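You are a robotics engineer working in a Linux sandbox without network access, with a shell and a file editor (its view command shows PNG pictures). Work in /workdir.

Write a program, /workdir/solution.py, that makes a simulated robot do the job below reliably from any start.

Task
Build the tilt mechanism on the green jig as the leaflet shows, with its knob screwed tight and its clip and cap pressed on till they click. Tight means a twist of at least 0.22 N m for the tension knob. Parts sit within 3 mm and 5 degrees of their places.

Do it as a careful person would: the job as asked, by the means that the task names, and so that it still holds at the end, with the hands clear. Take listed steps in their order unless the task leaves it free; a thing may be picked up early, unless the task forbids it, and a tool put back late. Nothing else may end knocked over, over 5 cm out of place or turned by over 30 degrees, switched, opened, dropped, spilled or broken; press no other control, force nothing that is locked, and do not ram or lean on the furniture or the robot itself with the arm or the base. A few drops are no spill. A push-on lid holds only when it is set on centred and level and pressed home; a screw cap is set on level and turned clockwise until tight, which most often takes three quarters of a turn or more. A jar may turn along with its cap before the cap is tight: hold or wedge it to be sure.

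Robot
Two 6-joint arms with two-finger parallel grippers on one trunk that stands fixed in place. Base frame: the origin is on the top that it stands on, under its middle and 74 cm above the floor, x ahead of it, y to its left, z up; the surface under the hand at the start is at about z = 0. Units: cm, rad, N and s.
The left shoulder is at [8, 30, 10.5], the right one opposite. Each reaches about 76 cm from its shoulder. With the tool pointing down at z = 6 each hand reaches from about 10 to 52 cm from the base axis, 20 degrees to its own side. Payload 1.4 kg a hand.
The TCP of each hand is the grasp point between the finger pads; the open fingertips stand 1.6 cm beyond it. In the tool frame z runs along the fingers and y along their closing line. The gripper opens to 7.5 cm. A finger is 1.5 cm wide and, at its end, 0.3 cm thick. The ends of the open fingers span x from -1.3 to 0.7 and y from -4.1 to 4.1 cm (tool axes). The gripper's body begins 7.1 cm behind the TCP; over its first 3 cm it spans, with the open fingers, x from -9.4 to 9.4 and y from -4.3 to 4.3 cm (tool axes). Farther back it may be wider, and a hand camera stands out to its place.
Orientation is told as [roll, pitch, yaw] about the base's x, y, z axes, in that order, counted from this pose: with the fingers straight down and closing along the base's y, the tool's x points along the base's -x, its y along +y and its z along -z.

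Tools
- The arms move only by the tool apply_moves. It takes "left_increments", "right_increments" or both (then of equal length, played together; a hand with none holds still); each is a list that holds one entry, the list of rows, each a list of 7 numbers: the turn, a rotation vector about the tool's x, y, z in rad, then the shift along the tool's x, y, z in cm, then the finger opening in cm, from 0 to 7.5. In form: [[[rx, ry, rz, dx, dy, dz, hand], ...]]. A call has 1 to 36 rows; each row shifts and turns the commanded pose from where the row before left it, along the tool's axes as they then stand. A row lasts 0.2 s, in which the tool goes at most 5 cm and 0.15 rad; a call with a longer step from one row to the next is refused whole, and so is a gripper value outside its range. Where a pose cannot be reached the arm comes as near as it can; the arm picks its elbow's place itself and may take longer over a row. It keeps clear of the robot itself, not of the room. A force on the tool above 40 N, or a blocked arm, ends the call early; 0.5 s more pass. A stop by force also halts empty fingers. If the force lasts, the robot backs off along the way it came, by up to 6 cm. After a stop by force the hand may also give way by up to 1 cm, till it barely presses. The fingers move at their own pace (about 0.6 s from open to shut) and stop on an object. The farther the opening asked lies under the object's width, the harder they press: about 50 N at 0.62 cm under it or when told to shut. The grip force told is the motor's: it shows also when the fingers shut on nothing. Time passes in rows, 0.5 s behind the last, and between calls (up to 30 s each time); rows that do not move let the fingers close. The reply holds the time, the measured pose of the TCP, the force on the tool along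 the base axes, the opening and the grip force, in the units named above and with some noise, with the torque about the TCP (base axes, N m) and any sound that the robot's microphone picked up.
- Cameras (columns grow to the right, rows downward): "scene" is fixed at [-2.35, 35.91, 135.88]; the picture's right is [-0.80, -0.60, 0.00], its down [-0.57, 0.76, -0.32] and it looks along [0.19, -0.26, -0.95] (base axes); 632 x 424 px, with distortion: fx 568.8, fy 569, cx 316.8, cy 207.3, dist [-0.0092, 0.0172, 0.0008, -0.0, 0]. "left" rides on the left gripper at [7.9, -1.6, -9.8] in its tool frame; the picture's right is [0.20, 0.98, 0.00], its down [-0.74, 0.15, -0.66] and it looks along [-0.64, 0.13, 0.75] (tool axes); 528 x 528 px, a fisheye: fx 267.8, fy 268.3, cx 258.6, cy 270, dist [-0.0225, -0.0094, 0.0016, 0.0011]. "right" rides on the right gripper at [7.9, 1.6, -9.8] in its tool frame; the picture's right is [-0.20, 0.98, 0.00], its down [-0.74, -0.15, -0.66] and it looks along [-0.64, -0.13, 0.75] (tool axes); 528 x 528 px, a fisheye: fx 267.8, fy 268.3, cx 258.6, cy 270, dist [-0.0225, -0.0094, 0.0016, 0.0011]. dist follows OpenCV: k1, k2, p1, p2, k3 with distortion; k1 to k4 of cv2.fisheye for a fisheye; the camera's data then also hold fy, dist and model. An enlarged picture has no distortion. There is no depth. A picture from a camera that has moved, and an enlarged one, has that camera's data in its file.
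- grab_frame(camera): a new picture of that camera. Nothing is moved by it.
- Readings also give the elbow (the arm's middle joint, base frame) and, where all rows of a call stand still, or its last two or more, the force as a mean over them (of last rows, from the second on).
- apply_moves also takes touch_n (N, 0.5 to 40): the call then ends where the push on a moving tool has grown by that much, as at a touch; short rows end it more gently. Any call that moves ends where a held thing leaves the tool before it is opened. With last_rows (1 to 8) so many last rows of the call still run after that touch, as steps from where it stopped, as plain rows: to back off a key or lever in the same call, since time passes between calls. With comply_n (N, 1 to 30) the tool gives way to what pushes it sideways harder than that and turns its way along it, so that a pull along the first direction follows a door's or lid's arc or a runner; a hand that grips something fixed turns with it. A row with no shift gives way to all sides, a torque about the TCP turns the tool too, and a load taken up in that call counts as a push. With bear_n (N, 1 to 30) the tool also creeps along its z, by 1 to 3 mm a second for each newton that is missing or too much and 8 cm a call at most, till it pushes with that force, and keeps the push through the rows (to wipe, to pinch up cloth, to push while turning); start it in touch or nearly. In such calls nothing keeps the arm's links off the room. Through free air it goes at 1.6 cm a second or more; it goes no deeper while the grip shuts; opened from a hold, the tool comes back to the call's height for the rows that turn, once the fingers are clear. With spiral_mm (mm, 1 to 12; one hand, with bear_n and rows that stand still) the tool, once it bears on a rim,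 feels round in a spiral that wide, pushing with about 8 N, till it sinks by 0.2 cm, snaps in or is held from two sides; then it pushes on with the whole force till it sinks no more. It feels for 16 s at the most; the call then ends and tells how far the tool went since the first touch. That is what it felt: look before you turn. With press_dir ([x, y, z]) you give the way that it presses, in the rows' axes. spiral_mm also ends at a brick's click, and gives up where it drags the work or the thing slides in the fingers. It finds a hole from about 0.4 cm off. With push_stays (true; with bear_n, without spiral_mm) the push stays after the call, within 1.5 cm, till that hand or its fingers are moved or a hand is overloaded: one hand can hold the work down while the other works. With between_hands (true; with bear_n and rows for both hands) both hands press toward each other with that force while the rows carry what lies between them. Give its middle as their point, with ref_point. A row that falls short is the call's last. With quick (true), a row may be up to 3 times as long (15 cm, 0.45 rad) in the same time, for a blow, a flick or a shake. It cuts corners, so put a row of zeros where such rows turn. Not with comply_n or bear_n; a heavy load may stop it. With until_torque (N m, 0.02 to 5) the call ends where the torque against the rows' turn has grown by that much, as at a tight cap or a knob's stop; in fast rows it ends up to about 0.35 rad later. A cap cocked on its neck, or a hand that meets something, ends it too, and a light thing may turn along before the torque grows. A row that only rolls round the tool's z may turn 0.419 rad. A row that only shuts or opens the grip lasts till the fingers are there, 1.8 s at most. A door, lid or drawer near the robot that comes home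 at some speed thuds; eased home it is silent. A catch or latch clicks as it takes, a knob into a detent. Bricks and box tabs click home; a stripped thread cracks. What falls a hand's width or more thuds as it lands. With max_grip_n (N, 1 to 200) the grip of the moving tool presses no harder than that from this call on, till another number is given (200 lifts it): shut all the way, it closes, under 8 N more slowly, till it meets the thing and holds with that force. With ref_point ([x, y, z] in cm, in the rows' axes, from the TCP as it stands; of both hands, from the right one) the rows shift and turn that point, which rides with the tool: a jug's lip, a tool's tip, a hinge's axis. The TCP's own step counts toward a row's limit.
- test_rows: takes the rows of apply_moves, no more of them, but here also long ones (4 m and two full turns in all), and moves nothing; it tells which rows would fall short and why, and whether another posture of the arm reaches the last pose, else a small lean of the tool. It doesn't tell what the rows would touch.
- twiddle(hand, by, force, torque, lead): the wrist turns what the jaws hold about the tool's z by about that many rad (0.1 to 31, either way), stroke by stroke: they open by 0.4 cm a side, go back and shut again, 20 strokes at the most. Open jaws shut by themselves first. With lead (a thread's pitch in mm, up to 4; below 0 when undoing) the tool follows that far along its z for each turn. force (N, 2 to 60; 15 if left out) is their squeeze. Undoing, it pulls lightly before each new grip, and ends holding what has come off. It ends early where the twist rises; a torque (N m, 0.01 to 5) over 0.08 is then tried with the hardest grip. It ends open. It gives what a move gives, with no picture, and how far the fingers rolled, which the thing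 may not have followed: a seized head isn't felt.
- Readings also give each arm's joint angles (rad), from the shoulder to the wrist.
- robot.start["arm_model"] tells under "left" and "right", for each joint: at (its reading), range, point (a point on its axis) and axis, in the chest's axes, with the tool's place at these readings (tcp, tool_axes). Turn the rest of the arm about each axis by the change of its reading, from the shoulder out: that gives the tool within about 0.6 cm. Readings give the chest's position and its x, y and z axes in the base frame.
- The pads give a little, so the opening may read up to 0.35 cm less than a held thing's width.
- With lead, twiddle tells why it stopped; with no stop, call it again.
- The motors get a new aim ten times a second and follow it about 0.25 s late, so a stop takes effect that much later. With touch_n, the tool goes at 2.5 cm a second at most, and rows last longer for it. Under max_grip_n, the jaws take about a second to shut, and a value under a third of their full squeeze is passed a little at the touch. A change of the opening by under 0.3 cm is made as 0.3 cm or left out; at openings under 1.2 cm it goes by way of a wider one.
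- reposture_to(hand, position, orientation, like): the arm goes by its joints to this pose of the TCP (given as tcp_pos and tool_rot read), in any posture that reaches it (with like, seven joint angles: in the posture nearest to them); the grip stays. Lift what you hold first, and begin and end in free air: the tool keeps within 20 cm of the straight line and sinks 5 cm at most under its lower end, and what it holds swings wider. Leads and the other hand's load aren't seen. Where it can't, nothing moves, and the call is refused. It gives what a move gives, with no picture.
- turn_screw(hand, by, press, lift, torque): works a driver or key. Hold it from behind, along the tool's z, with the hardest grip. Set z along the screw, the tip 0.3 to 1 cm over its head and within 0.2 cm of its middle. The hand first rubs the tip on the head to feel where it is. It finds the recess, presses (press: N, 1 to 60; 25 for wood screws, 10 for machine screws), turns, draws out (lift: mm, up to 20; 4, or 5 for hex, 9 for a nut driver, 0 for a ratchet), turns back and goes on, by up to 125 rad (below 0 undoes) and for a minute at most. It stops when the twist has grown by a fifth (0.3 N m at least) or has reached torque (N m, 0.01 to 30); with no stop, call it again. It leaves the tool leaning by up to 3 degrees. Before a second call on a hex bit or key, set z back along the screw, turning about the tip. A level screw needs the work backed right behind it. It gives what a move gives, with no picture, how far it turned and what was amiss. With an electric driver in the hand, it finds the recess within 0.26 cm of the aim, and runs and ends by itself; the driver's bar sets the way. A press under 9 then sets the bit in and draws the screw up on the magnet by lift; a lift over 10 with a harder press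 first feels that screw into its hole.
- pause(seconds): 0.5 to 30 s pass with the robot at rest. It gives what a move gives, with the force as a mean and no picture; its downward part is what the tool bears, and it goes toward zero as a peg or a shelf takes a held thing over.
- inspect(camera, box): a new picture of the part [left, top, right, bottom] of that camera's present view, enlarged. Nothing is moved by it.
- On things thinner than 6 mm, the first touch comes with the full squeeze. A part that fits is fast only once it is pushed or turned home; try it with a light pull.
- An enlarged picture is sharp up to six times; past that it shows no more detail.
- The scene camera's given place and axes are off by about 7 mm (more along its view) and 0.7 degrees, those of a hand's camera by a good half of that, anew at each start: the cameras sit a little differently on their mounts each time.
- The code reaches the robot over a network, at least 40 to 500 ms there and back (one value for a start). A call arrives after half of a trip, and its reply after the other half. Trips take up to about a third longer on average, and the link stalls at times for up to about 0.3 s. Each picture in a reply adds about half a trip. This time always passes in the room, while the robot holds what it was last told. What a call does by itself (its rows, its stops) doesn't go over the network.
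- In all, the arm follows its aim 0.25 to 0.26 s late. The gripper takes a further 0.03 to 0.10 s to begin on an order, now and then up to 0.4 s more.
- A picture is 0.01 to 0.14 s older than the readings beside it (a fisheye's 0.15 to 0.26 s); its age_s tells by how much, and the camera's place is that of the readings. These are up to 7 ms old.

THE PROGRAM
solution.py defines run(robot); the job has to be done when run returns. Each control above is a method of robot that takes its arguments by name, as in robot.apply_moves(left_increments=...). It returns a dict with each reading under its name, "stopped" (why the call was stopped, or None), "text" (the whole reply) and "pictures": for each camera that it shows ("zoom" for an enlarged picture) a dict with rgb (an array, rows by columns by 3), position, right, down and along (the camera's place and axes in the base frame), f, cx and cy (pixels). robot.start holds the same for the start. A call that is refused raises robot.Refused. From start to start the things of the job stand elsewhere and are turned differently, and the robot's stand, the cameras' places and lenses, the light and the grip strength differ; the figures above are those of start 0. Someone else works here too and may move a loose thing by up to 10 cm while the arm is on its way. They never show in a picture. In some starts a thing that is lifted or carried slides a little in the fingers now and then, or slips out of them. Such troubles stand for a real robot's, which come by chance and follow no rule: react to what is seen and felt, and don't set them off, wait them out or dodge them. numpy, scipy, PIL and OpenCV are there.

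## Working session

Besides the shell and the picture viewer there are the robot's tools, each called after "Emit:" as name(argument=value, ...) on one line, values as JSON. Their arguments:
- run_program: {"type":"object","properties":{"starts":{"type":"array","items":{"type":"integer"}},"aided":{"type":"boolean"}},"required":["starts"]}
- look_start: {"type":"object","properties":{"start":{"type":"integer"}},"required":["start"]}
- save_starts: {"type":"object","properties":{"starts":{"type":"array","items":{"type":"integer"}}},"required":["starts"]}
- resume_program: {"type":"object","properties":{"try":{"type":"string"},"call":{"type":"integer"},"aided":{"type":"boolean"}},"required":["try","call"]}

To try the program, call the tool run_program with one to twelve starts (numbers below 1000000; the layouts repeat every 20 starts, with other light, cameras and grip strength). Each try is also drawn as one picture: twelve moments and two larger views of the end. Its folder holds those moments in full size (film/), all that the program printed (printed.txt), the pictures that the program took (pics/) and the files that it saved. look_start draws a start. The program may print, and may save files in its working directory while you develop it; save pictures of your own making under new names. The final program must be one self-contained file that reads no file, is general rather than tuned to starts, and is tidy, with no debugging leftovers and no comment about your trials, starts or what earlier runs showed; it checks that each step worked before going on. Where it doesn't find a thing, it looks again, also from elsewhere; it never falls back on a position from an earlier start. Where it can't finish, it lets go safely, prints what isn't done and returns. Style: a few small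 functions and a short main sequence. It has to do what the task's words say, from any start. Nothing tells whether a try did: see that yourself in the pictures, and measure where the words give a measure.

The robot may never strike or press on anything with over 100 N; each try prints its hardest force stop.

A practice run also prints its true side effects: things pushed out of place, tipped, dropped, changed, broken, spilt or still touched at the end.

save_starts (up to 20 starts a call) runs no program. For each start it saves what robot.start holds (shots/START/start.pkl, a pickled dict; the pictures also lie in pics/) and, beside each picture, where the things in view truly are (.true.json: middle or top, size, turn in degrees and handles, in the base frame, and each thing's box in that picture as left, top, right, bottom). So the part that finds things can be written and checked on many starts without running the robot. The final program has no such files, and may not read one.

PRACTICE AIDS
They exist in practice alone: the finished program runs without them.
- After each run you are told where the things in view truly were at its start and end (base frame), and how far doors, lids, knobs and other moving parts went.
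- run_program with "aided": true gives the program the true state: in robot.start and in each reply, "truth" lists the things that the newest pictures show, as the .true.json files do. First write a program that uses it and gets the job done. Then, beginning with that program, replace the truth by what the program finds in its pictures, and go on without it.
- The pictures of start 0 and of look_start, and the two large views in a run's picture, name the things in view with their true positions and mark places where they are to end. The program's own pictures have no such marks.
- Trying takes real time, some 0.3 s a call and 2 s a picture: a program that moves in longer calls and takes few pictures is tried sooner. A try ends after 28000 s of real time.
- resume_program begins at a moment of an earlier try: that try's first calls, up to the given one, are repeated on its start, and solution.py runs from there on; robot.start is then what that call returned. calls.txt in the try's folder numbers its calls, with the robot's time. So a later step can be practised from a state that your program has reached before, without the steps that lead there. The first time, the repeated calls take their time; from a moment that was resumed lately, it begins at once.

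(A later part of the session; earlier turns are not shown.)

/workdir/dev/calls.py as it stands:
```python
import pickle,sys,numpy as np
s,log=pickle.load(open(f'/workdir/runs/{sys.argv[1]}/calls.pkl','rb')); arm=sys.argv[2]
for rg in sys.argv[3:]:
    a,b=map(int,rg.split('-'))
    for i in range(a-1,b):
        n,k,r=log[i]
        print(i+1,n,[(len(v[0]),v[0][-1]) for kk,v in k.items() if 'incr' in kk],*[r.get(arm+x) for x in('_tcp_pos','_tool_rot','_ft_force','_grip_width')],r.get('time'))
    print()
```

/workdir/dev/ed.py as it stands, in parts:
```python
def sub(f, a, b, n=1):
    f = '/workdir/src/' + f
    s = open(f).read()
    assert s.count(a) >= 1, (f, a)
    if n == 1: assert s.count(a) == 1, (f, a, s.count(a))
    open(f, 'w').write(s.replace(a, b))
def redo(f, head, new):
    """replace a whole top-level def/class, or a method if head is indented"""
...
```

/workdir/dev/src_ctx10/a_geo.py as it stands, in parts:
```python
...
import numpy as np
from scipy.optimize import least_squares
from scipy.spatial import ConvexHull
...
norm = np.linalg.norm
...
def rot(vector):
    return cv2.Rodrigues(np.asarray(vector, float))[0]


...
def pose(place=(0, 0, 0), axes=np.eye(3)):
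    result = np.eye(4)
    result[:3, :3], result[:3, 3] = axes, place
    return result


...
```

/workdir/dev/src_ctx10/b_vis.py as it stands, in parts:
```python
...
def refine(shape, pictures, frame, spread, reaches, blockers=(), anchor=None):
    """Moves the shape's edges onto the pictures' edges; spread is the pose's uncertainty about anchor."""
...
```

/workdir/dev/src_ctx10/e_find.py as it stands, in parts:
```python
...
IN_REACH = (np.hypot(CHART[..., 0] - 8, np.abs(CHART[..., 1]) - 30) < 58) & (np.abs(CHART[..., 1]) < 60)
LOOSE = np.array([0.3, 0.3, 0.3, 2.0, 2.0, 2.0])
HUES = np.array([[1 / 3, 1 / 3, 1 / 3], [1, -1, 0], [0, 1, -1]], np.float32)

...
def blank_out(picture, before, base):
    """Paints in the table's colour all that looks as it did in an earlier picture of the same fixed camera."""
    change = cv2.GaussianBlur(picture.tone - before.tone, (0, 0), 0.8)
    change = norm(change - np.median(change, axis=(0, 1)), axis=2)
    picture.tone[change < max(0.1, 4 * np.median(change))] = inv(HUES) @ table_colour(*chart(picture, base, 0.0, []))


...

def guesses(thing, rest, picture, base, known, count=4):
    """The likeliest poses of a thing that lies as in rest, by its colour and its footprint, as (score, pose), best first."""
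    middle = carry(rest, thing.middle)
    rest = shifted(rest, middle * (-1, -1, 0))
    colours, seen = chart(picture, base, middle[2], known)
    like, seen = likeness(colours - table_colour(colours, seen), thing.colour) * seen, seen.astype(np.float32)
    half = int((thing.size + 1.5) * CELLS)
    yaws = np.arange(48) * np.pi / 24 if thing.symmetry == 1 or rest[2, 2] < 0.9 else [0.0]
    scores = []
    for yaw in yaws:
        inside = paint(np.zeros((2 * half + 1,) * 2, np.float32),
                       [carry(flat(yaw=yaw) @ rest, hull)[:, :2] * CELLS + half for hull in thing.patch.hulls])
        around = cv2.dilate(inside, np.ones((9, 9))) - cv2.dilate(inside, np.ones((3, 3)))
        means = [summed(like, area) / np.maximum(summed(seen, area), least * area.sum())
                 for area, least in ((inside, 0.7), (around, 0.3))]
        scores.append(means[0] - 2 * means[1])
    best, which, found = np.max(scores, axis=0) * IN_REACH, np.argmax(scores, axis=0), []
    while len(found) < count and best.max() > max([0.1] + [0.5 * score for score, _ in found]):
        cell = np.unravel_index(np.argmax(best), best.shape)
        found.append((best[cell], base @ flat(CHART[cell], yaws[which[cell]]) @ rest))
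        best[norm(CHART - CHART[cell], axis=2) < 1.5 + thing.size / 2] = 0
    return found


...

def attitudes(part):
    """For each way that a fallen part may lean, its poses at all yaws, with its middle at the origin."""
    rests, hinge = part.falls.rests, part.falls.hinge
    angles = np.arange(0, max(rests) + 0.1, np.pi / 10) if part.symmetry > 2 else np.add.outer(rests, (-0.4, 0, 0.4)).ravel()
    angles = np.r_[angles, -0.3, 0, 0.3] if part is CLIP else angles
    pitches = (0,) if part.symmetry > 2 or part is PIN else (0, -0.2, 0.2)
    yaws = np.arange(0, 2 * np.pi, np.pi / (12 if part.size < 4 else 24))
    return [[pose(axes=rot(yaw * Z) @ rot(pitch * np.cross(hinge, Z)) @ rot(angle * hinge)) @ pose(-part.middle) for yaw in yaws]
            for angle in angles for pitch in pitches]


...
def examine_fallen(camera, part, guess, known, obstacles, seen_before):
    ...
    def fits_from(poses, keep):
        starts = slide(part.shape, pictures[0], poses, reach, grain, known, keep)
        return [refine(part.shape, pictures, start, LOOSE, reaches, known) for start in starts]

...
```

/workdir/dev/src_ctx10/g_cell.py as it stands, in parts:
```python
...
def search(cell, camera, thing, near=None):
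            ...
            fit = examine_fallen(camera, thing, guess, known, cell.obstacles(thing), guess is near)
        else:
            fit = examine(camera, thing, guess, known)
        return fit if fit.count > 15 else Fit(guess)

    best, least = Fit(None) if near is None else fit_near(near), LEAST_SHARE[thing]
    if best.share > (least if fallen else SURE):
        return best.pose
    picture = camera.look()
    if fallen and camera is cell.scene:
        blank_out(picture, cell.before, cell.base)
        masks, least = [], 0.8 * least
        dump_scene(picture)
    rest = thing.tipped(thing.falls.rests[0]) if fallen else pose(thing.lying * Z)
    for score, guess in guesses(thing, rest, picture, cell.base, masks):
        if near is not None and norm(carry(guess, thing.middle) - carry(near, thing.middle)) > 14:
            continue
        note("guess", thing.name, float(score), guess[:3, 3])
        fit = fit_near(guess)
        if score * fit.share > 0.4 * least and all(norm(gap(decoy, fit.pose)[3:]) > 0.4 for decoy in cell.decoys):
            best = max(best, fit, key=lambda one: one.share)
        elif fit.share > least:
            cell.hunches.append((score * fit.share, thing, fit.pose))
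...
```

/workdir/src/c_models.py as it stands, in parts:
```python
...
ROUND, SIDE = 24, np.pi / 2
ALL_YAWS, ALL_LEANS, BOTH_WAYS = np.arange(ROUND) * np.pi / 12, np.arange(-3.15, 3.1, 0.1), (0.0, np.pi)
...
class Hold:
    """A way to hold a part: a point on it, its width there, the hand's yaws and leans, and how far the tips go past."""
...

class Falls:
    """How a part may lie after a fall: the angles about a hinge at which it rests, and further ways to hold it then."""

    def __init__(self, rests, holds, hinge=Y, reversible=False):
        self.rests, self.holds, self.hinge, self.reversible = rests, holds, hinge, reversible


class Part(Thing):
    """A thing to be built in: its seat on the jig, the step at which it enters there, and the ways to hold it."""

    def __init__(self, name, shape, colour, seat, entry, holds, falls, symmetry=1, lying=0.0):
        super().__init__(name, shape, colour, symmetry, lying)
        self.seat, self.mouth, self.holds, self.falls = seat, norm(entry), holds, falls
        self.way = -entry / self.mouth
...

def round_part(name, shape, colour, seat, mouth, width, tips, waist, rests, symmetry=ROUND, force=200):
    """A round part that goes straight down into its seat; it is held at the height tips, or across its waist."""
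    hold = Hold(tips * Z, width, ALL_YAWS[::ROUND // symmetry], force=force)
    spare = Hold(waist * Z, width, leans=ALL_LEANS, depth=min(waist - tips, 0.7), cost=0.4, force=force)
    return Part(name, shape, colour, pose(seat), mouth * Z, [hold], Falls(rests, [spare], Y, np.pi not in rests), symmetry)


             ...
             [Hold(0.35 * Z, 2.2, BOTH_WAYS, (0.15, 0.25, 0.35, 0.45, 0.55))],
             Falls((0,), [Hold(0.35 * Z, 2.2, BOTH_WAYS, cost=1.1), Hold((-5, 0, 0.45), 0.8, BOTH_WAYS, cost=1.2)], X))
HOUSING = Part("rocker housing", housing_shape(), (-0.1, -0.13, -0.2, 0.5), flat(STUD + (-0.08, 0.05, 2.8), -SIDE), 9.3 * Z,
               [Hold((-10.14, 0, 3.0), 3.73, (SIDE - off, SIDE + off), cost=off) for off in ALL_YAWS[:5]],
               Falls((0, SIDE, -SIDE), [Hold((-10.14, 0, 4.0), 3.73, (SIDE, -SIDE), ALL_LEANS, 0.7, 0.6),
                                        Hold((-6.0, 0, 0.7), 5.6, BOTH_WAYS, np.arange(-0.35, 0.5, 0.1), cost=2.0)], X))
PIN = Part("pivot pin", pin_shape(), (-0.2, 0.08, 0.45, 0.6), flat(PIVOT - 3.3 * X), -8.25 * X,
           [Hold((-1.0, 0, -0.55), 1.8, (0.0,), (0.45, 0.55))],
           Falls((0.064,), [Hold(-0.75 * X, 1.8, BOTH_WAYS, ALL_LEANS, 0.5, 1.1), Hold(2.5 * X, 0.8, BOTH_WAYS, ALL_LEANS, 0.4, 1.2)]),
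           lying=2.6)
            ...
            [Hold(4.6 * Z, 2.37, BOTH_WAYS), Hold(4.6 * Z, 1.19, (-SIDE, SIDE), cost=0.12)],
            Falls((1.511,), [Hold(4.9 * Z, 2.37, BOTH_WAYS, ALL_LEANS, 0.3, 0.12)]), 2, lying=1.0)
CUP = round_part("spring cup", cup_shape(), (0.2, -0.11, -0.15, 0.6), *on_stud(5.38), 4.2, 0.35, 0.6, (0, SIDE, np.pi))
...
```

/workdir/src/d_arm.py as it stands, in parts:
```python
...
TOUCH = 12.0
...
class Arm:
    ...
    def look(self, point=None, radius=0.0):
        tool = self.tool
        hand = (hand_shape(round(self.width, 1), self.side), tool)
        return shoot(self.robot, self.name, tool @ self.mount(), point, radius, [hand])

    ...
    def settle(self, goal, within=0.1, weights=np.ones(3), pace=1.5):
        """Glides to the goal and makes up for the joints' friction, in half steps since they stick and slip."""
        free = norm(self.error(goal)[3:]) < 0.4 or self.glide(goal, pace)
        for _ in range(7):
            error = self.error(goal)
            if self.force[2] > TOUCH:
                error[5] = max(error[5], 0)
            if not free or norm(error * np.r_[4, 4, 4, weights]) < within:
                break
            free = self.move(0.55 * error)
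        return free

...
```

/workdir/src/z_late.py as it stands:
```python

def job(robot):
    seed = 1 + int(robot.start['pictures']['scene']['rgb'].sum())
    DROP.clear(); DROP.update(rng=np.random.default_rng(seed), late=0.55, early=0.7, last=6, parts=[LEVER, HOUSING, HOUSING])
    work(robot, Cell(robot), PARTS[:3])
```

View /workdir/pics/a.png

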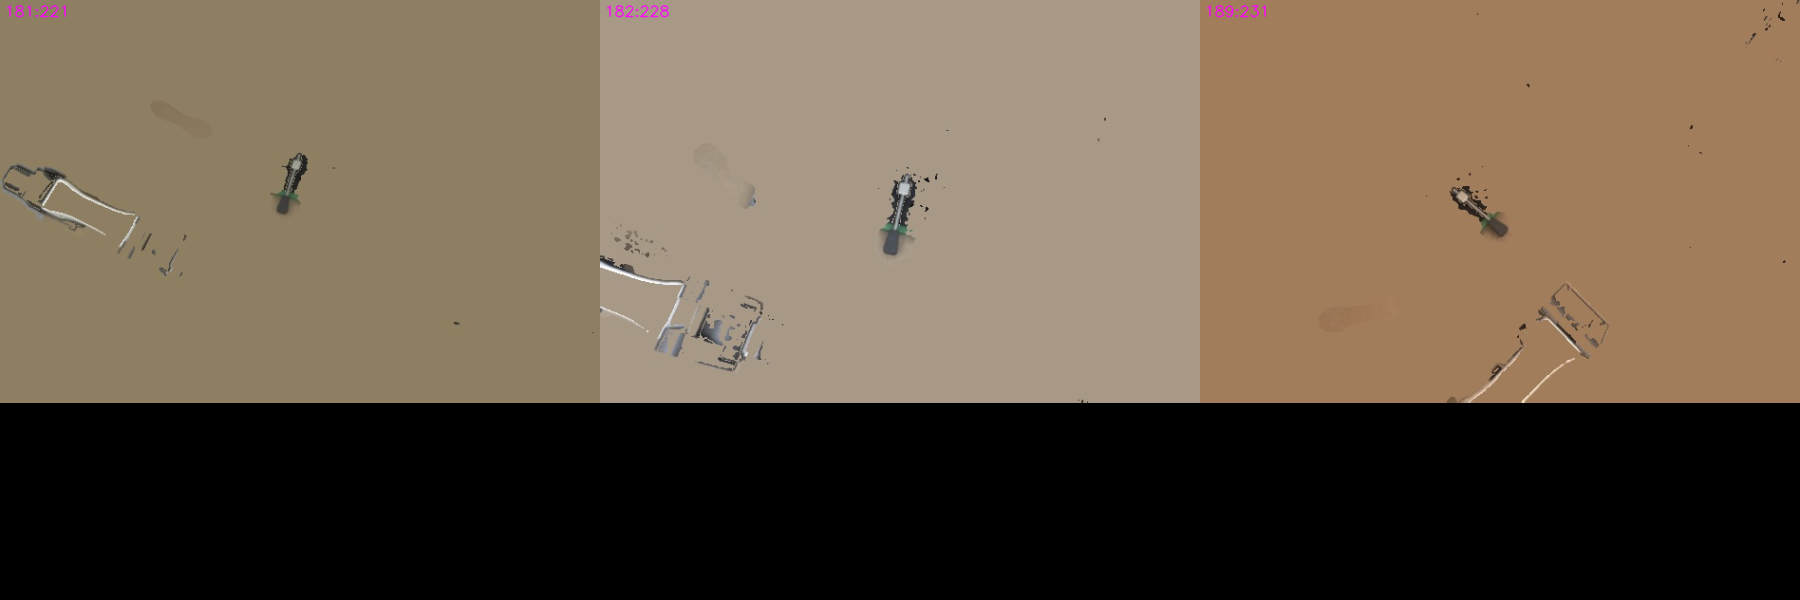

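```bash
cd /workdir/src; grep -n "Falls(" c_models.py | cut -c1-200; PYTHONPATH=/workdir/dev python3 - <<'EOF'
from ed import *
redo('c_models.py','class Falls','''class Falls:
    """How a part may lie after a fall: the angles about a hinge at which it rests, and further ways to hold it then.

    Where it leans on something, it is looked for at the slants, which are angles about the hinge and across it.
    """

    def __init__(self, rests, slants, holds, hinge=Y, reversible=False, sway=0.3):
        self.rests, self.slants, self.holds, self.hinge, self.reversible = rests, list(slants), holds, hinge, reversible
        self.sway = 0.3 ** 2 * np.eye(3) + (sway ** 2 - 0.3 ** 2) * np.outer(hinge, hinge)

    def spread(self, frame):
        return block_diag(frame[:3, :3] @ self.sway @ frame[:3, :3].T, 4 * np.eye(3))
''')
sub('a_geo.py','from scipy.optimize','from scipy.linalg import block_diag\nfrom scipy.optimize')
sub('c_models.py','''    return Part(name, shape, colour, pose(seat), mouth * Z, [hold], Falls(rests, [spare], Y, np.pi not in rests), symmetry)''',
'''    falls = Falls(rests, slants(np.arange(0, max(rests) + 0.1, np.pi / 10)), [spare], Y, np.pi not in rests)
    return Part(name, shape, colour, pose(seat), mouth * Z, [hold], falls, symmetry)''')
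sub('c_models.py','''def round_part(''','''def slants(angles, *pitches):
    return list(itertools.product(angles, (0, *pitches, *np.negative(pitches))))


def round_part(''')
sub('c_models.py','''Falls((0,), [Hold(0.35 * Z, 2.2, BOTH_WAYS, cost=1.1), Hold((-5, 0, 0.45), 0.8, BOTH_WAYS, cost=1.2)], X))''',
'''Falls((0,), slants((0,), 0.2, 0.45),
                   [Hold(0.35 * Z, 2.2, BOTH_WAYS, cost=1.1), Hold((-5, 0, 0.45), 0.8, BOTH_WAYS, cost=1.2)], X, sway=0.02))''')
sub('c_models.py','''Falls((0, SIDE, -SIDE), [Hold((-10.14, 0, 4.0), 3.73, (SIDE, -SIDE), ALL_LEANS, 0.7, 0.6),
                                        Hold((-6.0, 0, 0.7), 5.6, BOTH_WAYS, np.arange(-0.35, 0.5, 0.1), cost=2.0)], X))''',
'''Falls((0, SIDE, -SIDE), slants(np.arange(-5, 6) * np.pi / 8, 0.22) + slants((-0.8, -0.4, 0, 0.4, 0.8), 0.47, 0.72),
                     [Hold((-10.14, 0, 4.0), 3.73, (SIDE, -SIDE), ALL_LEANS, 0.7, 0.6),
                      Hold((-6.0, 0, 0.7), 5.6, BOTH_WAYS, np.arange(-0.35, 0.5, 0.1), cost=2.0)], X))''')
sub('c_models.py','''Falls((0.064,), [Hold(-0.75 * X, 1.8, BOTH_WAYS, ALL_LEANS, 0.5, 1.1), Hold(2.5 * X, 0.8, BOTH_WAYS, ALL_LEANS, 0.4, 1.2)]),''',
'''Falls((0.064,), slants((-0.8, -0.35, 0.064, 0.45, 0.9)),
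                 [Hold(-0.75 * X, 1.8, BOTH_WAYS, ALL_LEANS, 0.5, 1.1), Hold(2.5 * X, 0.8, BOTH_WAYS, ALL_LEANS, 0.4, 1.2)]),''')
sub('c_models.py','''Falls((1.511,), [Hold(4.9 * Z, 2.37, BOTH_WAYS, ALL_LEANS, 0.3, 0.12)]), 2, lying=1.0)''',
'''Falls((1.511,), slants((-0.3, 0, 0.3, 1.1, 1.511, 1.9), 0.2), [Hold(4.9 * Z, 2.37, BOTH_WAYS, ALL_LEANS, 0.3, 0.12)]),
            symmetry=2, lying=1.0)''')
redo('e_find.py','def attitudes(','''def attitudes(part):
    """For each way that a fallen part may lean, its poses at all yaws, with its middle at the origin."""
    hinge, yaws = part.falls.hinge, np.arange(0, 2 * np.pi, np.pi / (12 if part.size < 4 else 24))
    return [[pose(axes=rot(yaw * Z) @ rot(pitch * np.cross(hinge, Z)) @ rot(angle * hinge)) @ pose(-part.middle) for yaw in yaws]
            for angle, pitch in part.falls.slants]
''')
sub('e_find.py','refine(part.shape, pictures, start, LOOSE, reaches, known)','refine(part.shape, pictures, start, part.falls.spread(start), reaches, known)')
sub('e_find.py','LOOSE = np.array([0.3, 0.3, 0.3, 2.0, 2.0, 2.0])\n','')
sub('e_find.py','def guesses(thing, rest, picture, base, known, count=4):','def guesses(thing, rest, picture, base, known, contrast):')
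sub('e_find.py','means[0] - 2 * means[1]','means[0] - contrast * means[1]')
sub('e_find.py','len(found) < count and','len(found) < 4 and')
sub('g_cell.py','''    picture = camera.look()
    if fallen and camera is cell.scene:
        blank_out(picture, cell.before, cell.base)
        masks, least = [], 0.8 * least
''','''    picture, contrast = camera.look(), 2.0
    if fallen and camera is cell.scene:
        blank_out(picture, cell.before, cell.base)
        masks, least, contrast = [], 0.8 * least, 1.0
''')
sub('g_cell.py','guesses(thing, rest, picture, cell.base, masks)','guesses(thing, rest, picture, cell.base, masks, contrast)')
sub('d_arm.py','if not free or norm(error * np.r_[4, 4, 4, weights]) < within:','if not free or norm(error * np.r_[4, 4, 4, weights]) < within or self.force[2] > 1.6 * TOUCH:')
EOF
./mk.sh z_late.py; cd ../dev; (OMP_NUM_THREADS=1 python3 t6.py 0 2 033_ > /tmp/a.txt & OMP_NUM_THREADS=1 python3 t6.py 1 2 033_ > /tmp/b.txt; wait); cat /tmp/a.txt /tmp/b.txt | sort > /tmp/new033.txt; grep -c . /tmp/new033.txt; grep -c WRONG /tmp/new033.txt; paste <(cut -d'|' -f1,2 /tmp/base033.txt | sed 's/start//; s/R[0-9] in old [0-9. ]*| new//') <(cut -d'|' -f2 /tmp/new033.txt) | awk '/WRONG/ || /lever/' | cut -c1-150
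```

```text
228:    return Part(name, shape, colour, pose(seat), mouth * Z, [hold], Falls(rests, [spare], Y, np.pi not in rests), symmetry)
241:             Falls((0,), [Hold(0.35 * Z, 2.2, BOTH_WAYS, cost=1.1), Hold((-5, 0, 0.45), 0.8, BOTH_WAYS, cost=1.2)], X))
244:               Falls((0, SIDE, -SIDE), [Hold((-10.14, 0, 4.0), 3.73, (SIDE, -SIDE), ALL_LEANS, 0.7, 0.6),
248:           Falls((0.064,), [Hold(-0.75 * X, 1.8, BOTH_WAYS, ALL_LEANS, 0.5, 1.1), Hold(2.5 * X, 0.8, BOTH_WAYS, ALL_LEANS, 0.4, 1.2)]),
252:            Falls((1.511,), [Hold(4.9 * Z, 2.37, BOTH_WAYS, ALL_LEANS, 0.3, 0.12)]), 2, lying=1.0)
Still running in the background as job /tmp/bash_jobs.1000/a74379880d24 (pid 12146).
```

```bash
tail -n +6 /tmp/bash_jobs.1000/a74379880d24/stdout
```

```text
88
5
180_0168 lever hand  0.64 n142 err 0.1 dis0 tilt 0/0  5	 new 0.64 n142 err 0.1 dis0 tilt 0/0  3
180_0174 lever hand  0.70 n169 err 0.5 dis0 tilt 0/0  5	 new 0.60 n140 err 0.6 dis0 tilt 0/0  3
180_0202 lever scene  0.53 n120 err 0.2 dis0 tilt 0/0  5	 new 0.51 n117 err 0.2 dis0 tilt 0/0  3
180_0208 lever hand  0.69 n160 err 0.2 dis0 tilt 0/0  5	 new 0.69 n162 err 0.2 dis0 tilt 0/0  3
180_0241 lever scene  0.52 n115 err 0.2 dis0 tilt 0/0  5	 new 0.51 n116 err 0.3 dis0 tilt 0/0  3
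180_0255 lever hand  0.74 n80 err 0.3 dis0 tilt 0/0  5	 new 0.51 n60 err 0.4 dis0 tilt 0/0  3
180_0260 lever hand  0.63 n149 err 1.6 dis2 tilt 22/0 WRONG 5	 new 0.58 n129 err 0.4 dis0 tilt 0/0  3
180_0266 lever hand  0.73 n164 err 0.4 dis0 tilt 0/0  5	 new 0.69 n163 err 1.5 dis2 tilt 22/0 WRONG 3
180_0272 lever hand  0.83 n184 err 0.3 dis0 tilt 0/0  5	 new 0.83 n185 err 0.3 dis0 tilt 0/0  3
180_0309 lever hand  0.73 n175 err 1.0 dis2 tilt 9/0  5	 new 0.77 n186 err 0.3 dis0 tilt 3/0  3
180_0413 housing scene  0.59 n199 err 2.5 dis2 tilt 97/46 WRONG 14	 new 0.92 n363 err 0.2 dis2 tilt 46/46  29
180_0483 housing scene  0.47 n180 err 3.0 dis2 tilt 26/41 WRONG 14	 new 0.89 n375 err 0.2 dis2 tilt 40/41  32
180_0490 housing hand  0.67 n152 err 1.4 dis2 tilt 112/43 WRONG 15	 new 0.94 n279 err 0.3 dis2 tilt 43/43  31
181_0225 lever scene  0.61 n145 err 0.6 dis2 tilt 10/0  5	 new 0.60 n136 err 0.4 dis2 tilt 3/0  3
181_0250 lever hand  0.58 n120 err 1.0 dis2 tilt 11/0 WRONG 5	 new 0.56 n116 err 0.8 dis2 tilt 4/0  3
181_0261 lever hand  0.65 n152 err 0.4 dis2 tilt 10/0  5	 new 0.63 n140 err 0.3 dis2 tilt 2/0  3
181_0298 lever hand  0.62 n115 err 0.9 dis2 tilt 2/0  5	 new 0.63 n116 err 0.9 dis2 tilt 1/0  3
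181_0321 lever hand  0.83 n180 err 0.3 dis0 tilt 3/0  5	 new 0.82 n177 err 0.3 dis0 tilt 2/0  3
181_0327 lever hand  0.77 n166 err 0.3 dis0 tilt 3/0  5	 new 0.79 n170 err 0.3 dis0 tilt 3/0  3
181_0406 housing scene  0.40 n149 err 3.0 dis2 tilt 21/49 WRONG 14	 new 0.86 n356 err 0.1 dis2 tilt 49/49  32
182_0231 lever scene  0.54 n127 err 0.5 dis2 tilt 4/0  4	 new 0.53 n124 err 0.4 dis2 tilt 3/0  3
182_0252 lever hand  0.73 n117 err 0.7 dis2 tilt 2/0  5	 new 0.74 n119 err 0.7 dis2 tilt 2/0  3
182_0258 lever hand  0.90 n175 err 0.4 dis2 tilt 15/0  5	 new 0.82 n161 err 0.5 dis2 tilt 3/0  3
182_0264 lever hand  0.73 n151 err 0.3 dis2 tilt 27/0  5	 new 0.74 n142 err 0.5 dis2 tilt 14/0  3
183_0185 lever scene  0.67 n166 err 0.0 dis2 tilt 5/5  5	 new 0.64 n161 err 0.2 dis2 tilt 6/5  3
183_0191 lever hand  0.69 n155 err 0.7 dis2 tilt 31/5  5	 new 0.56 n134 err 0.6 dis0 tilt 0/5  3
183_0199 lever hand  0.67 n141 err 0.9 dis2 tilt 20/5  5	 new 0.66 n129 err 0.5 dis2 tilt 31/5  3
183_0207 lever hand  0.49 n105 err 0.6 dis2 tilt 18/5  5	 new 0.57 n124 err 0.4 dis2 tilt 20/5  3
184_0193 lever scene  0.60 n153 err 0.1 dis0 tilt 0/0  5	 new 0.60 n154 err 0.1 dis0 tilt 0/0  3
184_0199 lever hand  0.77 n179 err 0.4 dis0 tilt 0/0  5	 new 0.74 n172 err 0.4 dis0 tilt 0/0  3
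184_0284 housing scene  0.58 n227 err 2.8 dis2 tilt 74/41 WRONG 16	 new 0.91 n384 err 0.3 dis2 tilt 40/41  32
184_0304 housing hand  0.72 n167 err 2.1 dis2 tilt 127/61 WRONG 15	 new 0.83 n257 err 1.3 dis2 tilt 38/61 WRONG 30
184_0310 housing hand  0.65 n228 err 1.5 dis2 tilt 31/61 WRONG 17	 new 0.83 n224 err 0.9 dis2 tilt 46/61  32
184_0324 housing hand  0.74 n183 err 2.1 dis2 tilt 127/61 WRONG 17	 new 0.79 n270 err 1.1 dis2 tilt 37/61 WRONG 33
184_0331 housing hand  0.72 n211 err 2.4 dis2 tilt 78/61 WRONG 16	 new 0.85 n314 err 0.2 dis2 tilt 61/61  33
184_0339 housing hand  0.76 n171 err 2.0 dis2 tilt 126/61 WRONG 16	 new 0.81 n252 err 1.0 dis2 tilt 39/61 WRONG 33
186_0184 lever scene  0.69 n190 err 0.1 dis0 tilt 0/0  5	 new 0.70 n190 err 0.1 dis0 tilt 0/0  3
186_0190 lever hand  0.66 n146 err 0.9 dis0 tilt 0/0  6	 new 0.67 n148 err 0.8 dis0 tilt 0/0  3
186_0262 lever scene  0.58 n133 err 0.3 dis2 tilt 2/0  5	 new 0.59 n135 err 0.3 dis2 tilt 3/0  3
186_0280 lever hand  0.65 n113 err 0.7 dis2 tilt 5/0  5	 new 0.63 n115 err 0.3 dis2 tilt 1/0  3
186_0286 lever hand  0.76 n152 err 0.4 dis2 tilt 3/0  5	 new 0.77 n167 err 0.3 dis2 tilt 2/0  3
186_0292 lever hand  0.79 n177 err 0.2 dis2 tilt 13/0  6	 new 0.76 n167 err 0.4 dis2 tilt 3/0  3
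188_0207 lever scene  0.61 n138 err 0.7 dis2 tilt 6/0  5	 new 0.58 n134 err 0.5 dis2 tilt 4/0  3
188_0213 lever hand  0.72 n168 err 0.2 dis2 tilt 23/0  5	 new 0.60 n123 err 0.3 dis2 tilt 2/0  3
188_0219 lever hand  0.71 n127 err 1.5 dis2 tilt 11/0 WRONG 5	 new 0.71 n126 err 1.0 dis2 tilt 11/0  3
188_0225 lever hand  0.88 n172 err 0.5 dis2 tilt 11/0  5	 new 0.79 n166 err 0.3 dis2 tilt 2/0  3
188_0352 housing scene  0.53 n166 err 2.8 dis2 tilt 109/41 WRONG 14	 new 0.88 n363 err 0.1 dis2 tilt 41/41  32
188_0359 housing hand  0.55 n164 err 2.6 dis2 tilt 14/35 WRONG 14	 new 0.72 n206 err 1.5 dis2 tilt 41/35 WRONG 32
189_0236 lever scene  0.59 n135 err 0.4 dis2 tilt 11/0  4	 new 0.56 n109 err 0.4 dis2 tilt 16/0  3
189_0248 lever scene  0.63 n150 err 0.4 dis2 tilt 11/0  5	 new 0.59 n110 err 0.4 dis2 tilt 14/0  3
189_0254 lever hand  0.90 n192 err 0.4 dis2 tilt 3/0  5	 new 0.90 n193 err 0.4 dis2 tilt 3/0  3
189_0301 housing scene  0.67 n243 err 1.7 dis2 tilt 19/43 WRONG 14	 new 0.92 n386 err 0.1 dis2 tilt 42/43  32
```

```bash
cd /workdir/runs; awk '$1>=184 && $1<=256' 033_start186/notes.txt | grep -v '  jig' | cut -c1-200 | head -70; cd ../dev; OMP_NUM_THREADS=1 python3 t2.py | cut -c1-190
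```

```text
 184 fallen height lever scene 0.69 189.70 0 est-true [-0.02 -0.04 -0.01] tilt 0 est tilt 0.02
 186 plan height lever 3.75 left 2.20 -0.88 0.35 [-22.00 4.00 0.00] [0.15 0.00 0.00] goal tilt 0.00 False
 190 fallen height lever left 0.66 145.85 0 est-true [-0.39 0.76 -0.13] tilt 0 est tilt 0.02
 190 hover [-0.01 0.00 -1.03 -0.44 0.74 -0.12]
 194 sight height lever 0.54 214.70 [-0.04 -0.07 -0.23 -0.08 -0.42 -0.40] -0.54
 199 sight height lever 0.66 255.74 [0.36 0.25 0.72 0.49 -0.34 -0.38] -0.91
 210 grip 2.14 49.70 [-6.50 -1.90 -0.30] [0.83 -0.00 2.03]
 214    refit 0.68 237.40 [0.09 0.65 -0.23 0.04 -0.02 0.06] slid 0.77 265.82 [0.25 1.17 -0.19 0.20 -0.03 0.10] TAKEN
 221 plan height lever 1.34 left 2.20 0.00 0.15 [0.08 4.07 1.30] [0.00 0.00 0.00] goal tilt 0.00 True
 225 examine height lever left 0.67 163.24 [-22.09 4.11 -0.11] 0.99 RIGHT 0.30 2.0
 226 guess height lever 0.54 [-22.14 4.29 0.00]
 227 examine height lever left 0.65 154.21 [-22.10 4.24 -0.09] -0.37 RIGHT 0.09 0.6
 227 hover [0.02 0.03 0.99 -0.09 0.11 -0.11]
 231 sight height lever 0.57 254.72 [0.09 -0.08 -0.13 0.04 -0.01 0.06] -0.05
 239 sight height lever 0.57 248.37 [0.04 -0.09 -0.21 0.01 -0.07 -0.03] -0.08
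 241 grip 2.14 50.00 [-3.30 1.50 3.90] [0.21 -0.00 2.02]
 245    refit 0.65 247.90 [0.02 0.65 0.60 0.08 0.01 -0.02] slid 0.91 331.94 [0.06 1.22 0.47 0.14 0.01 -0.11] TAKEN
 245 CHECKPOINT height lever held
 246 PECK height lever [0.00 0.00 0.00]
 250    refit 0.87 238.13 [0.09 -0.41 -0.11 -0.02 0.01 -0.00] slid 0.86 237.33 [0.39 -0.61 -0.12 -0.02 0.01 0.00] 
 250 align miss [0.06 0.83 -0.31 -0.13 -0.25 -0.53] est-true [0.10 0.09 -0.10] tilt 1
 254    refit 0.88 241.97 [0.07 -0.38 -0.17 -0.02 0.01 -0.00] slid 0.87 239.67 [0.47 -0.68 -0.17 -0.02 0.01 0.01] 
 254 align miss [-0.18 0.35 -0.17 -0.11 -0.16 -0.04] est-true [0.17 0.02 -0.15] tilt 1
 254    push 1.89 lag 0.03 off [0.18 -0.35 0.17 0.13 0.16 1.89] [-3.60 2.40 -0.30] 2.14
 254 PRACTICE DROP at row 0 of 4
 255 TROUBLE the height lever isn't between the fingers
 0 stop 0.2l15|leve 1.6l25|hous 4.5l-25* 1.0l45|pin 1.5r45|clip 1.0r35|cup 1.2r25|spri 1.8r35|disc 1.0r35|knob 0.4r35|cap 1.4r45 8
 1 stop 0.1l5|leve 1.4l25|hous 0.7l35|pin 1.5l45|clip 1.6l55|cup 1.0l35|spri 1.2r45|disc 0.9l35|knob 0.5r45|cap 1.6l45 6
 2 stop 0.1l5|leve 3.6l15 1.6l15|hous 0.9l35|pin 2.7r45|clip 1.1l35|cup 1.3r45|spri 1.2r45|disc 1.1r45|knob 0.5r45|cap 1.5l45 5
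 3 stop 0.1l5|leve 1.7l15|hous 4.6l5* 0.4l35|pin 1.5l45|clip 1.1l45|cup 1.0l35|spri 1.2r45|disc 1.1r45|knob 0.5r45|cap 1.6l45 7
 4 stop 0.3l25|leve 1.4l25|hous 1.4r55|pin 1.5r45|clip 1.0r35|cup 1.2r35|spri 1.0r35|disc 0.9r35|knob 0.4r35|cap 2.1l55 6
 5 stop 0.1l5|leve 1.2l15|hous 3.6l-5* 0.4l35|pin 1.5l45|clip 1.6l55|cup 1.3r45|spri 1.0l35|disc 1.1r45|knob 0.4l35|cap 1.5l45 7
 6 stop 0.1l5|leve 4.8l45|hous 3.1l25* 0.4l35|pin 1.5r45|clip 2.2l45*|cup 1.0l35|spri 1.2r45|disc 1.1r45|knob 0.5r45|cap 1.8l45 7
 7 stop 0.2l15|leve 1.7l25|hous 0.6l45|pin 1.5r45|clip 1.0r35|cup 1.2r35|spri 1.0r35|disc 0.9r35|knob 0.4r35|cap 4.9l-5 1.4r45 8
 8 stop 0.1l5|leve 3.6l15 1.5l15|hous 1.0l35|pin 1.7l45|clip 1.7l45|cup 1.0l35|spri 1.7r55|disc 0.9l35|knob 0.5r45|cap 1.7l45 6
 9 stop 0.2l15|leve 3.6l15 1.6l15|hous 0.7l35|pin 1.5l45|clip 0.9l25|cup 1.1l35|spri 1.7l55|disc 1.0r45|knob 0.5r45|cap 4.3l35 6
10 stop 0.1l5|leve 4.3l15 2.4r55|hous 1.7l35|pin 1.6r45|clip 2.7r65|cup 1.3r45|spri 1.0l35|disc 0.9l35|knob 0.5r45|cap 1.6l45 6
11 stop 0.1l5|leve 1.2l15|hous 0.8l35|pin 1.5r45|clip 2.2l45*|cup 1.1l45|spri 1.2r45|disc 1.0r45|knob 0.9l45|cap 4.2r65 5
12 stop 0.1l5|leve 1.6l15|hous 0.7l35|pin 2.6r55|clip 2.5l45*|cup 1.0l35|spri 1.7r55|disc 1.0l45|knob 0.5r45|cap 1.6l45 6
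13 stop 0.1l5|leve 2.1l15|hous 3.4l-5* 0.5l35|pin 1.5r45|clip 2.6r65|cup 1.0l35|spri 1.2r45|disc 1.0l45|knob 0.5r45|cap 1.7l45 7
14 stop 0.1l5|leve 2.4l15|hous 3.7l35*|pin 1.6r45|clip 2.7r65|cup 1.3r45|spri 1.0l35|disc 1.0r45|knob 0.5l45|cap 1.5l45 5
15 stop 0.2l15|leve 1.4l25|hous 1.0r55|pin 1.5r45|clip 1.0r35|cup 1.2r35|spri 1.1r35|disc 0.9r35|knob 0.4r35|cap 1.5r45 6
16 stop 0.3l25|leve 3.6l15 1.6l15|hous 3.3l35*|pin 1.5l45|clip 1.6l55|cup 1.4r45|spri 1.0l35|disc 0.9l35|knob 0.5r45|cap 1.8l45 6
17 stop 0.1l5|leve 1.7l15|hous 0.4l35|pin 1.6l45|clip 2.7r65|cup 1.3r45|spri 1.0l35|disc 1.0r45|knob 1.9l45|cap 1.5l45 6
18 stop 0.2l15|leve 3.1l15 1.4r25|hous 3.4l-5* 0.9l45|pin 1.5r45|clip 1.1r35|cup 1.3r35|spri 3.4r65|disc 0.9r35|knob 1.7r35|cap 1.9r55 7
19 stop 0.1l5|leve 1.5l15|hous 0.4l35|pin 1.5r45|clip 1.1r45|cup 1.1r25|spri 1.0r35|disc 2.0r25|knob 0.4r35|cap 2.8l55 6
```

```bash
cd /workdir/runs; awk '$1>=145 && $1<=184' 033_start186/notes.txt | grep -v '  jig' | cut -c1-200 | tail -22; cd ../dev; python3 calls.py 033_start186 left 155-180 | grep -v 'inspect\|grab\|test_rows' | cut -c1-170; cd ../runs; grep -h -A9 'plan height' 031_start166/notes.txt 030_start166/notes.txt 2>/dev/null | cut -c1-170 | head -24
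```

```text
 145    press 0.16 0.47 lag 0.27 off [-0.03 -0.11 0.00 -0.02 0.01 -0.16] [3.60 -1.30 6.30] 2.10
 146    press 0.20 0.47 lag 0.52 off [-0.06 -0.22 0.12 -0.04 0.02 -0.20] [1.80 -1.10 10.90] 2.10
 150    refit 0.95 72.00 [0.04 -0.24 -0.04 0.01 0.01 -0.02] slid 0.96 104.00 [0.03 0.09 -0.04 0.07 0.01 -0.09] TAKEN
 150 FED rubber stop -0.04 False [0.17 -0.13 0.15 0.01 0.01 -0.04] TRUE [-0.10 7.40 2.10] yaw -167.0 tilt 1
 155 sight rubber stop 1.00 59.00 [-0.07 -0.25 0.00 -0.03 -0.04 0.05] 1.15
 155 CONFIRM rubber stop 1.00 [-0.07 -0.25 0.00 -0.03 -0.04 0.05] TRUE [0.00 7.40 2.00] yaw -167.0 tilt 0
 155 CHECKPOINT height lever
 160 plan height lever 3.70 left 2.20 -1.02 0.35 [-22.00 4.00 0.00] [0.15 0.00 0.00] goal tilt 0.00 False
 164 examine height lever left 0.53 115.11 [14.16 36.11 0.22] -57.28 RIGHT 0.29 0.7
 165 guess height lever 0.49 [13.24 36.85 0.00]
 166 examine height lever left 0.59 131.26 [13.54 36.99 -0.07] -59.11 RIGHT 0.93 -1.1
 166 guess height lever 0.30 [0.75 55.10 0.00]
 168 examine height lever left 0.46 97.55 [8.47 45.25 0.03] -57.83 WRONG 10.62 0.2
 168 hover [0.00 0.01 -0.51 -0.38 0.90 -0.08]
 172 sight height lever 0.58 227.35 [0.13 0.09 0.47 -0.15 0.15 0.02] -0.04
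 176 sight height lever 0.61 225.53 [-0.02 -0.05 0.12 -0.04 0.11 -0.08] -0.12
 178 grip 0.00 36.20 [0.40 0.40 0.70] [0.44 0.00 1.97]
 178 TROUBLE the height lever isn't between the fingers
 183 guess height lever 0.46 [15.50 36.93 0.00]
 184 fallen height lever scene 0.69 189.70 0 est-true [-0.02 -0.04 -0.01] tilt 0 est tilt 0.02
156 apply_moves [(26, [-0.0, 0.0, 0.0, 0.0, -0.0, -0.0, 3.1])] [8.2, 50.75, 16.54] [-0.009, -0.131, 1.475] [-0.2, 2.6, 2.0] 3.1 196.5
157 pause [] [8.2, 50.75, 16.54] [-0.009, -0.131, 1.475] [0.5, 1.8, 0.6] 3.1 197.7
161 apply_moves [(1, [-0.0, 0.0, -0.0, 0.0, 0.0, 0.0, 4.2])] [8.23, 50.62, 16.52] [-0.007, -0.131, 1.473] [-0.3, 2.4, 1.7] 4.2 199.9
162 apply_moves [(25, [0.0, -0.0, -0.0, -0.0, -0.0, -0.0, 4.2])] [53.03, 45.16, 8.33] [0.096, -0.34, -1.044] [-2.5, -0.8, -1.3] 4.2 205.7
163 pause [] [53.11, 45.21, 8.32] [0.099, -0.34, -1.045] [-0.7, -1.5, 0.7] 4.2 206.8
169 apply_moves [(3, [0.001, -0.0, 0.002, 0.31, 0.13, 1.4, 4.2])] [54.14, 45.28, 4.22] [0.101, -0.345, -1.052] [-1.2, -0.5, 1.8] 4.2 212.6
170 pause [] [54.13, 45.28, 4.22] [0.099, -0.345, -1.052] [-1.1, 0.2, 1.3] 4.2 213.9
173 apply_moves [(2, [-0.001, 0.002, -0.004, 0.09, 0.03, 0.94, 4.2])] [54.63, 44.91, 2.3] [0.099, -0.345, -1.052] [6.4, 3.7, 0.9] 4.2 216.1
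174 pause [] [54.6, 44.85, 2.23] [0.098, -0.346, -1.051] [1.7, 0.3, 1.2] 4.2 217.3
177 apply_moves [(1, [0.0, -0.0, -0.0, 0.0, 0.0, 0.0, 0.0])] [54.68, 44.9, 2.37] [0.1, -0.347, -1.052] [0.6, 0.6, 1.0] 0.0 219.4
178 pause [] [54.68, 44.9, 2.36] [0.1, -0.346, -1.052] [0.4, 0.4, 0.7] 0.0 220.5
179 apply_moves [(1, [0.0, -0.0, -0.0, 0.0, 0.0, 0.0, 1.0])] [54.63, 44.9, 2.33] [0.098, -0.346, -1.052] [1.9, 1.3, 0.6] 1.0 221.6
180 apply_moves [(5, [0.002, -0.001, -0.0, 0.01, -0.07, -1.31, 1.0])] [52.72, 46.34, 8.07] [0.096, -0.34, -1.045] [-2.1, -2.2, -2.7] 1.0 223.3

 152 plan height lever 3.40 left 2.20 -1.05 0.45 [-18.00 -4.00 0.00] [0.15 0.00 0.00] goal tilt 0.00 False
 156 examine height lever left 0.55 119.00 [13.99 36.48 -0.04] -59.53 RIGHT 0.34 -1.5
 157 guess height lever 0.49 [14.00 36.08 0.00]
 158 examine height lever left 0.53 117.00 [14.07 36.39 -0.14] -60.36 RIGHT 0.38 -2.4
 158 guess height lever 0.43 [0.82 29.33 0.00]
 159 examine height lever left 0.38 84.11 [11.64 32.21 0.01] -10.09 WRONG 9.09 47.9
 159 guess height lever 0.39 [14.54 35.79 0.00]
 160 examine height lever left 0.17 34.21 [18.98 26.98 -0.01] -71.34 WRONG 10.60 -13.3
 160 hover [0.09 0.06 0.69 0.36 0.54 -0.05]
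 164 sight height lever 0.50 197.33 [-0.06 -0.01 -0.41 0.11 -0.25 -0.06] -0.10
--
 192 plan height lever 1.16 left 2.20 -0.79 0.15 [0.08 4.07 1.30] [0.00 0.00 0.00] goal tilt 0.00 True
 196 examine height lever left 0.61 144.85 [-17.85 -3.83 -0.17] -44.88 RIGHT 0.36 0.1
 197 guess height lever 0.53 [-18.05 -3.99 0.00]
 198 examine height lever left 0.61 144.00 [-17.86 -3.83 -0.19] -44.94 RIGHT 0.36 0.1
 198 guess height lever 0.28 [-32.98 13.35 0.00]
 200 examine height lever left 0.39 63.14 [-31.77 14.41 0.13] 119.16 WRONG 11.92 164.2
 200 hover [0.04 0.08 0.12 0.15 0.17 -0.17]
 203 sight height lever 0.60 133.35 [0.10 0.15 -0.34 -0.12 -0.08 -0.00] -0.18
 209 sight height lever 0.56 227.85 [0.03 0.04 -0.18 -0.05 -0.05 -0.04] -0.22
 211 grip 2.12 50.10 [-1.90 2.70 -0.10] [0.20 0.00 2.00]
```

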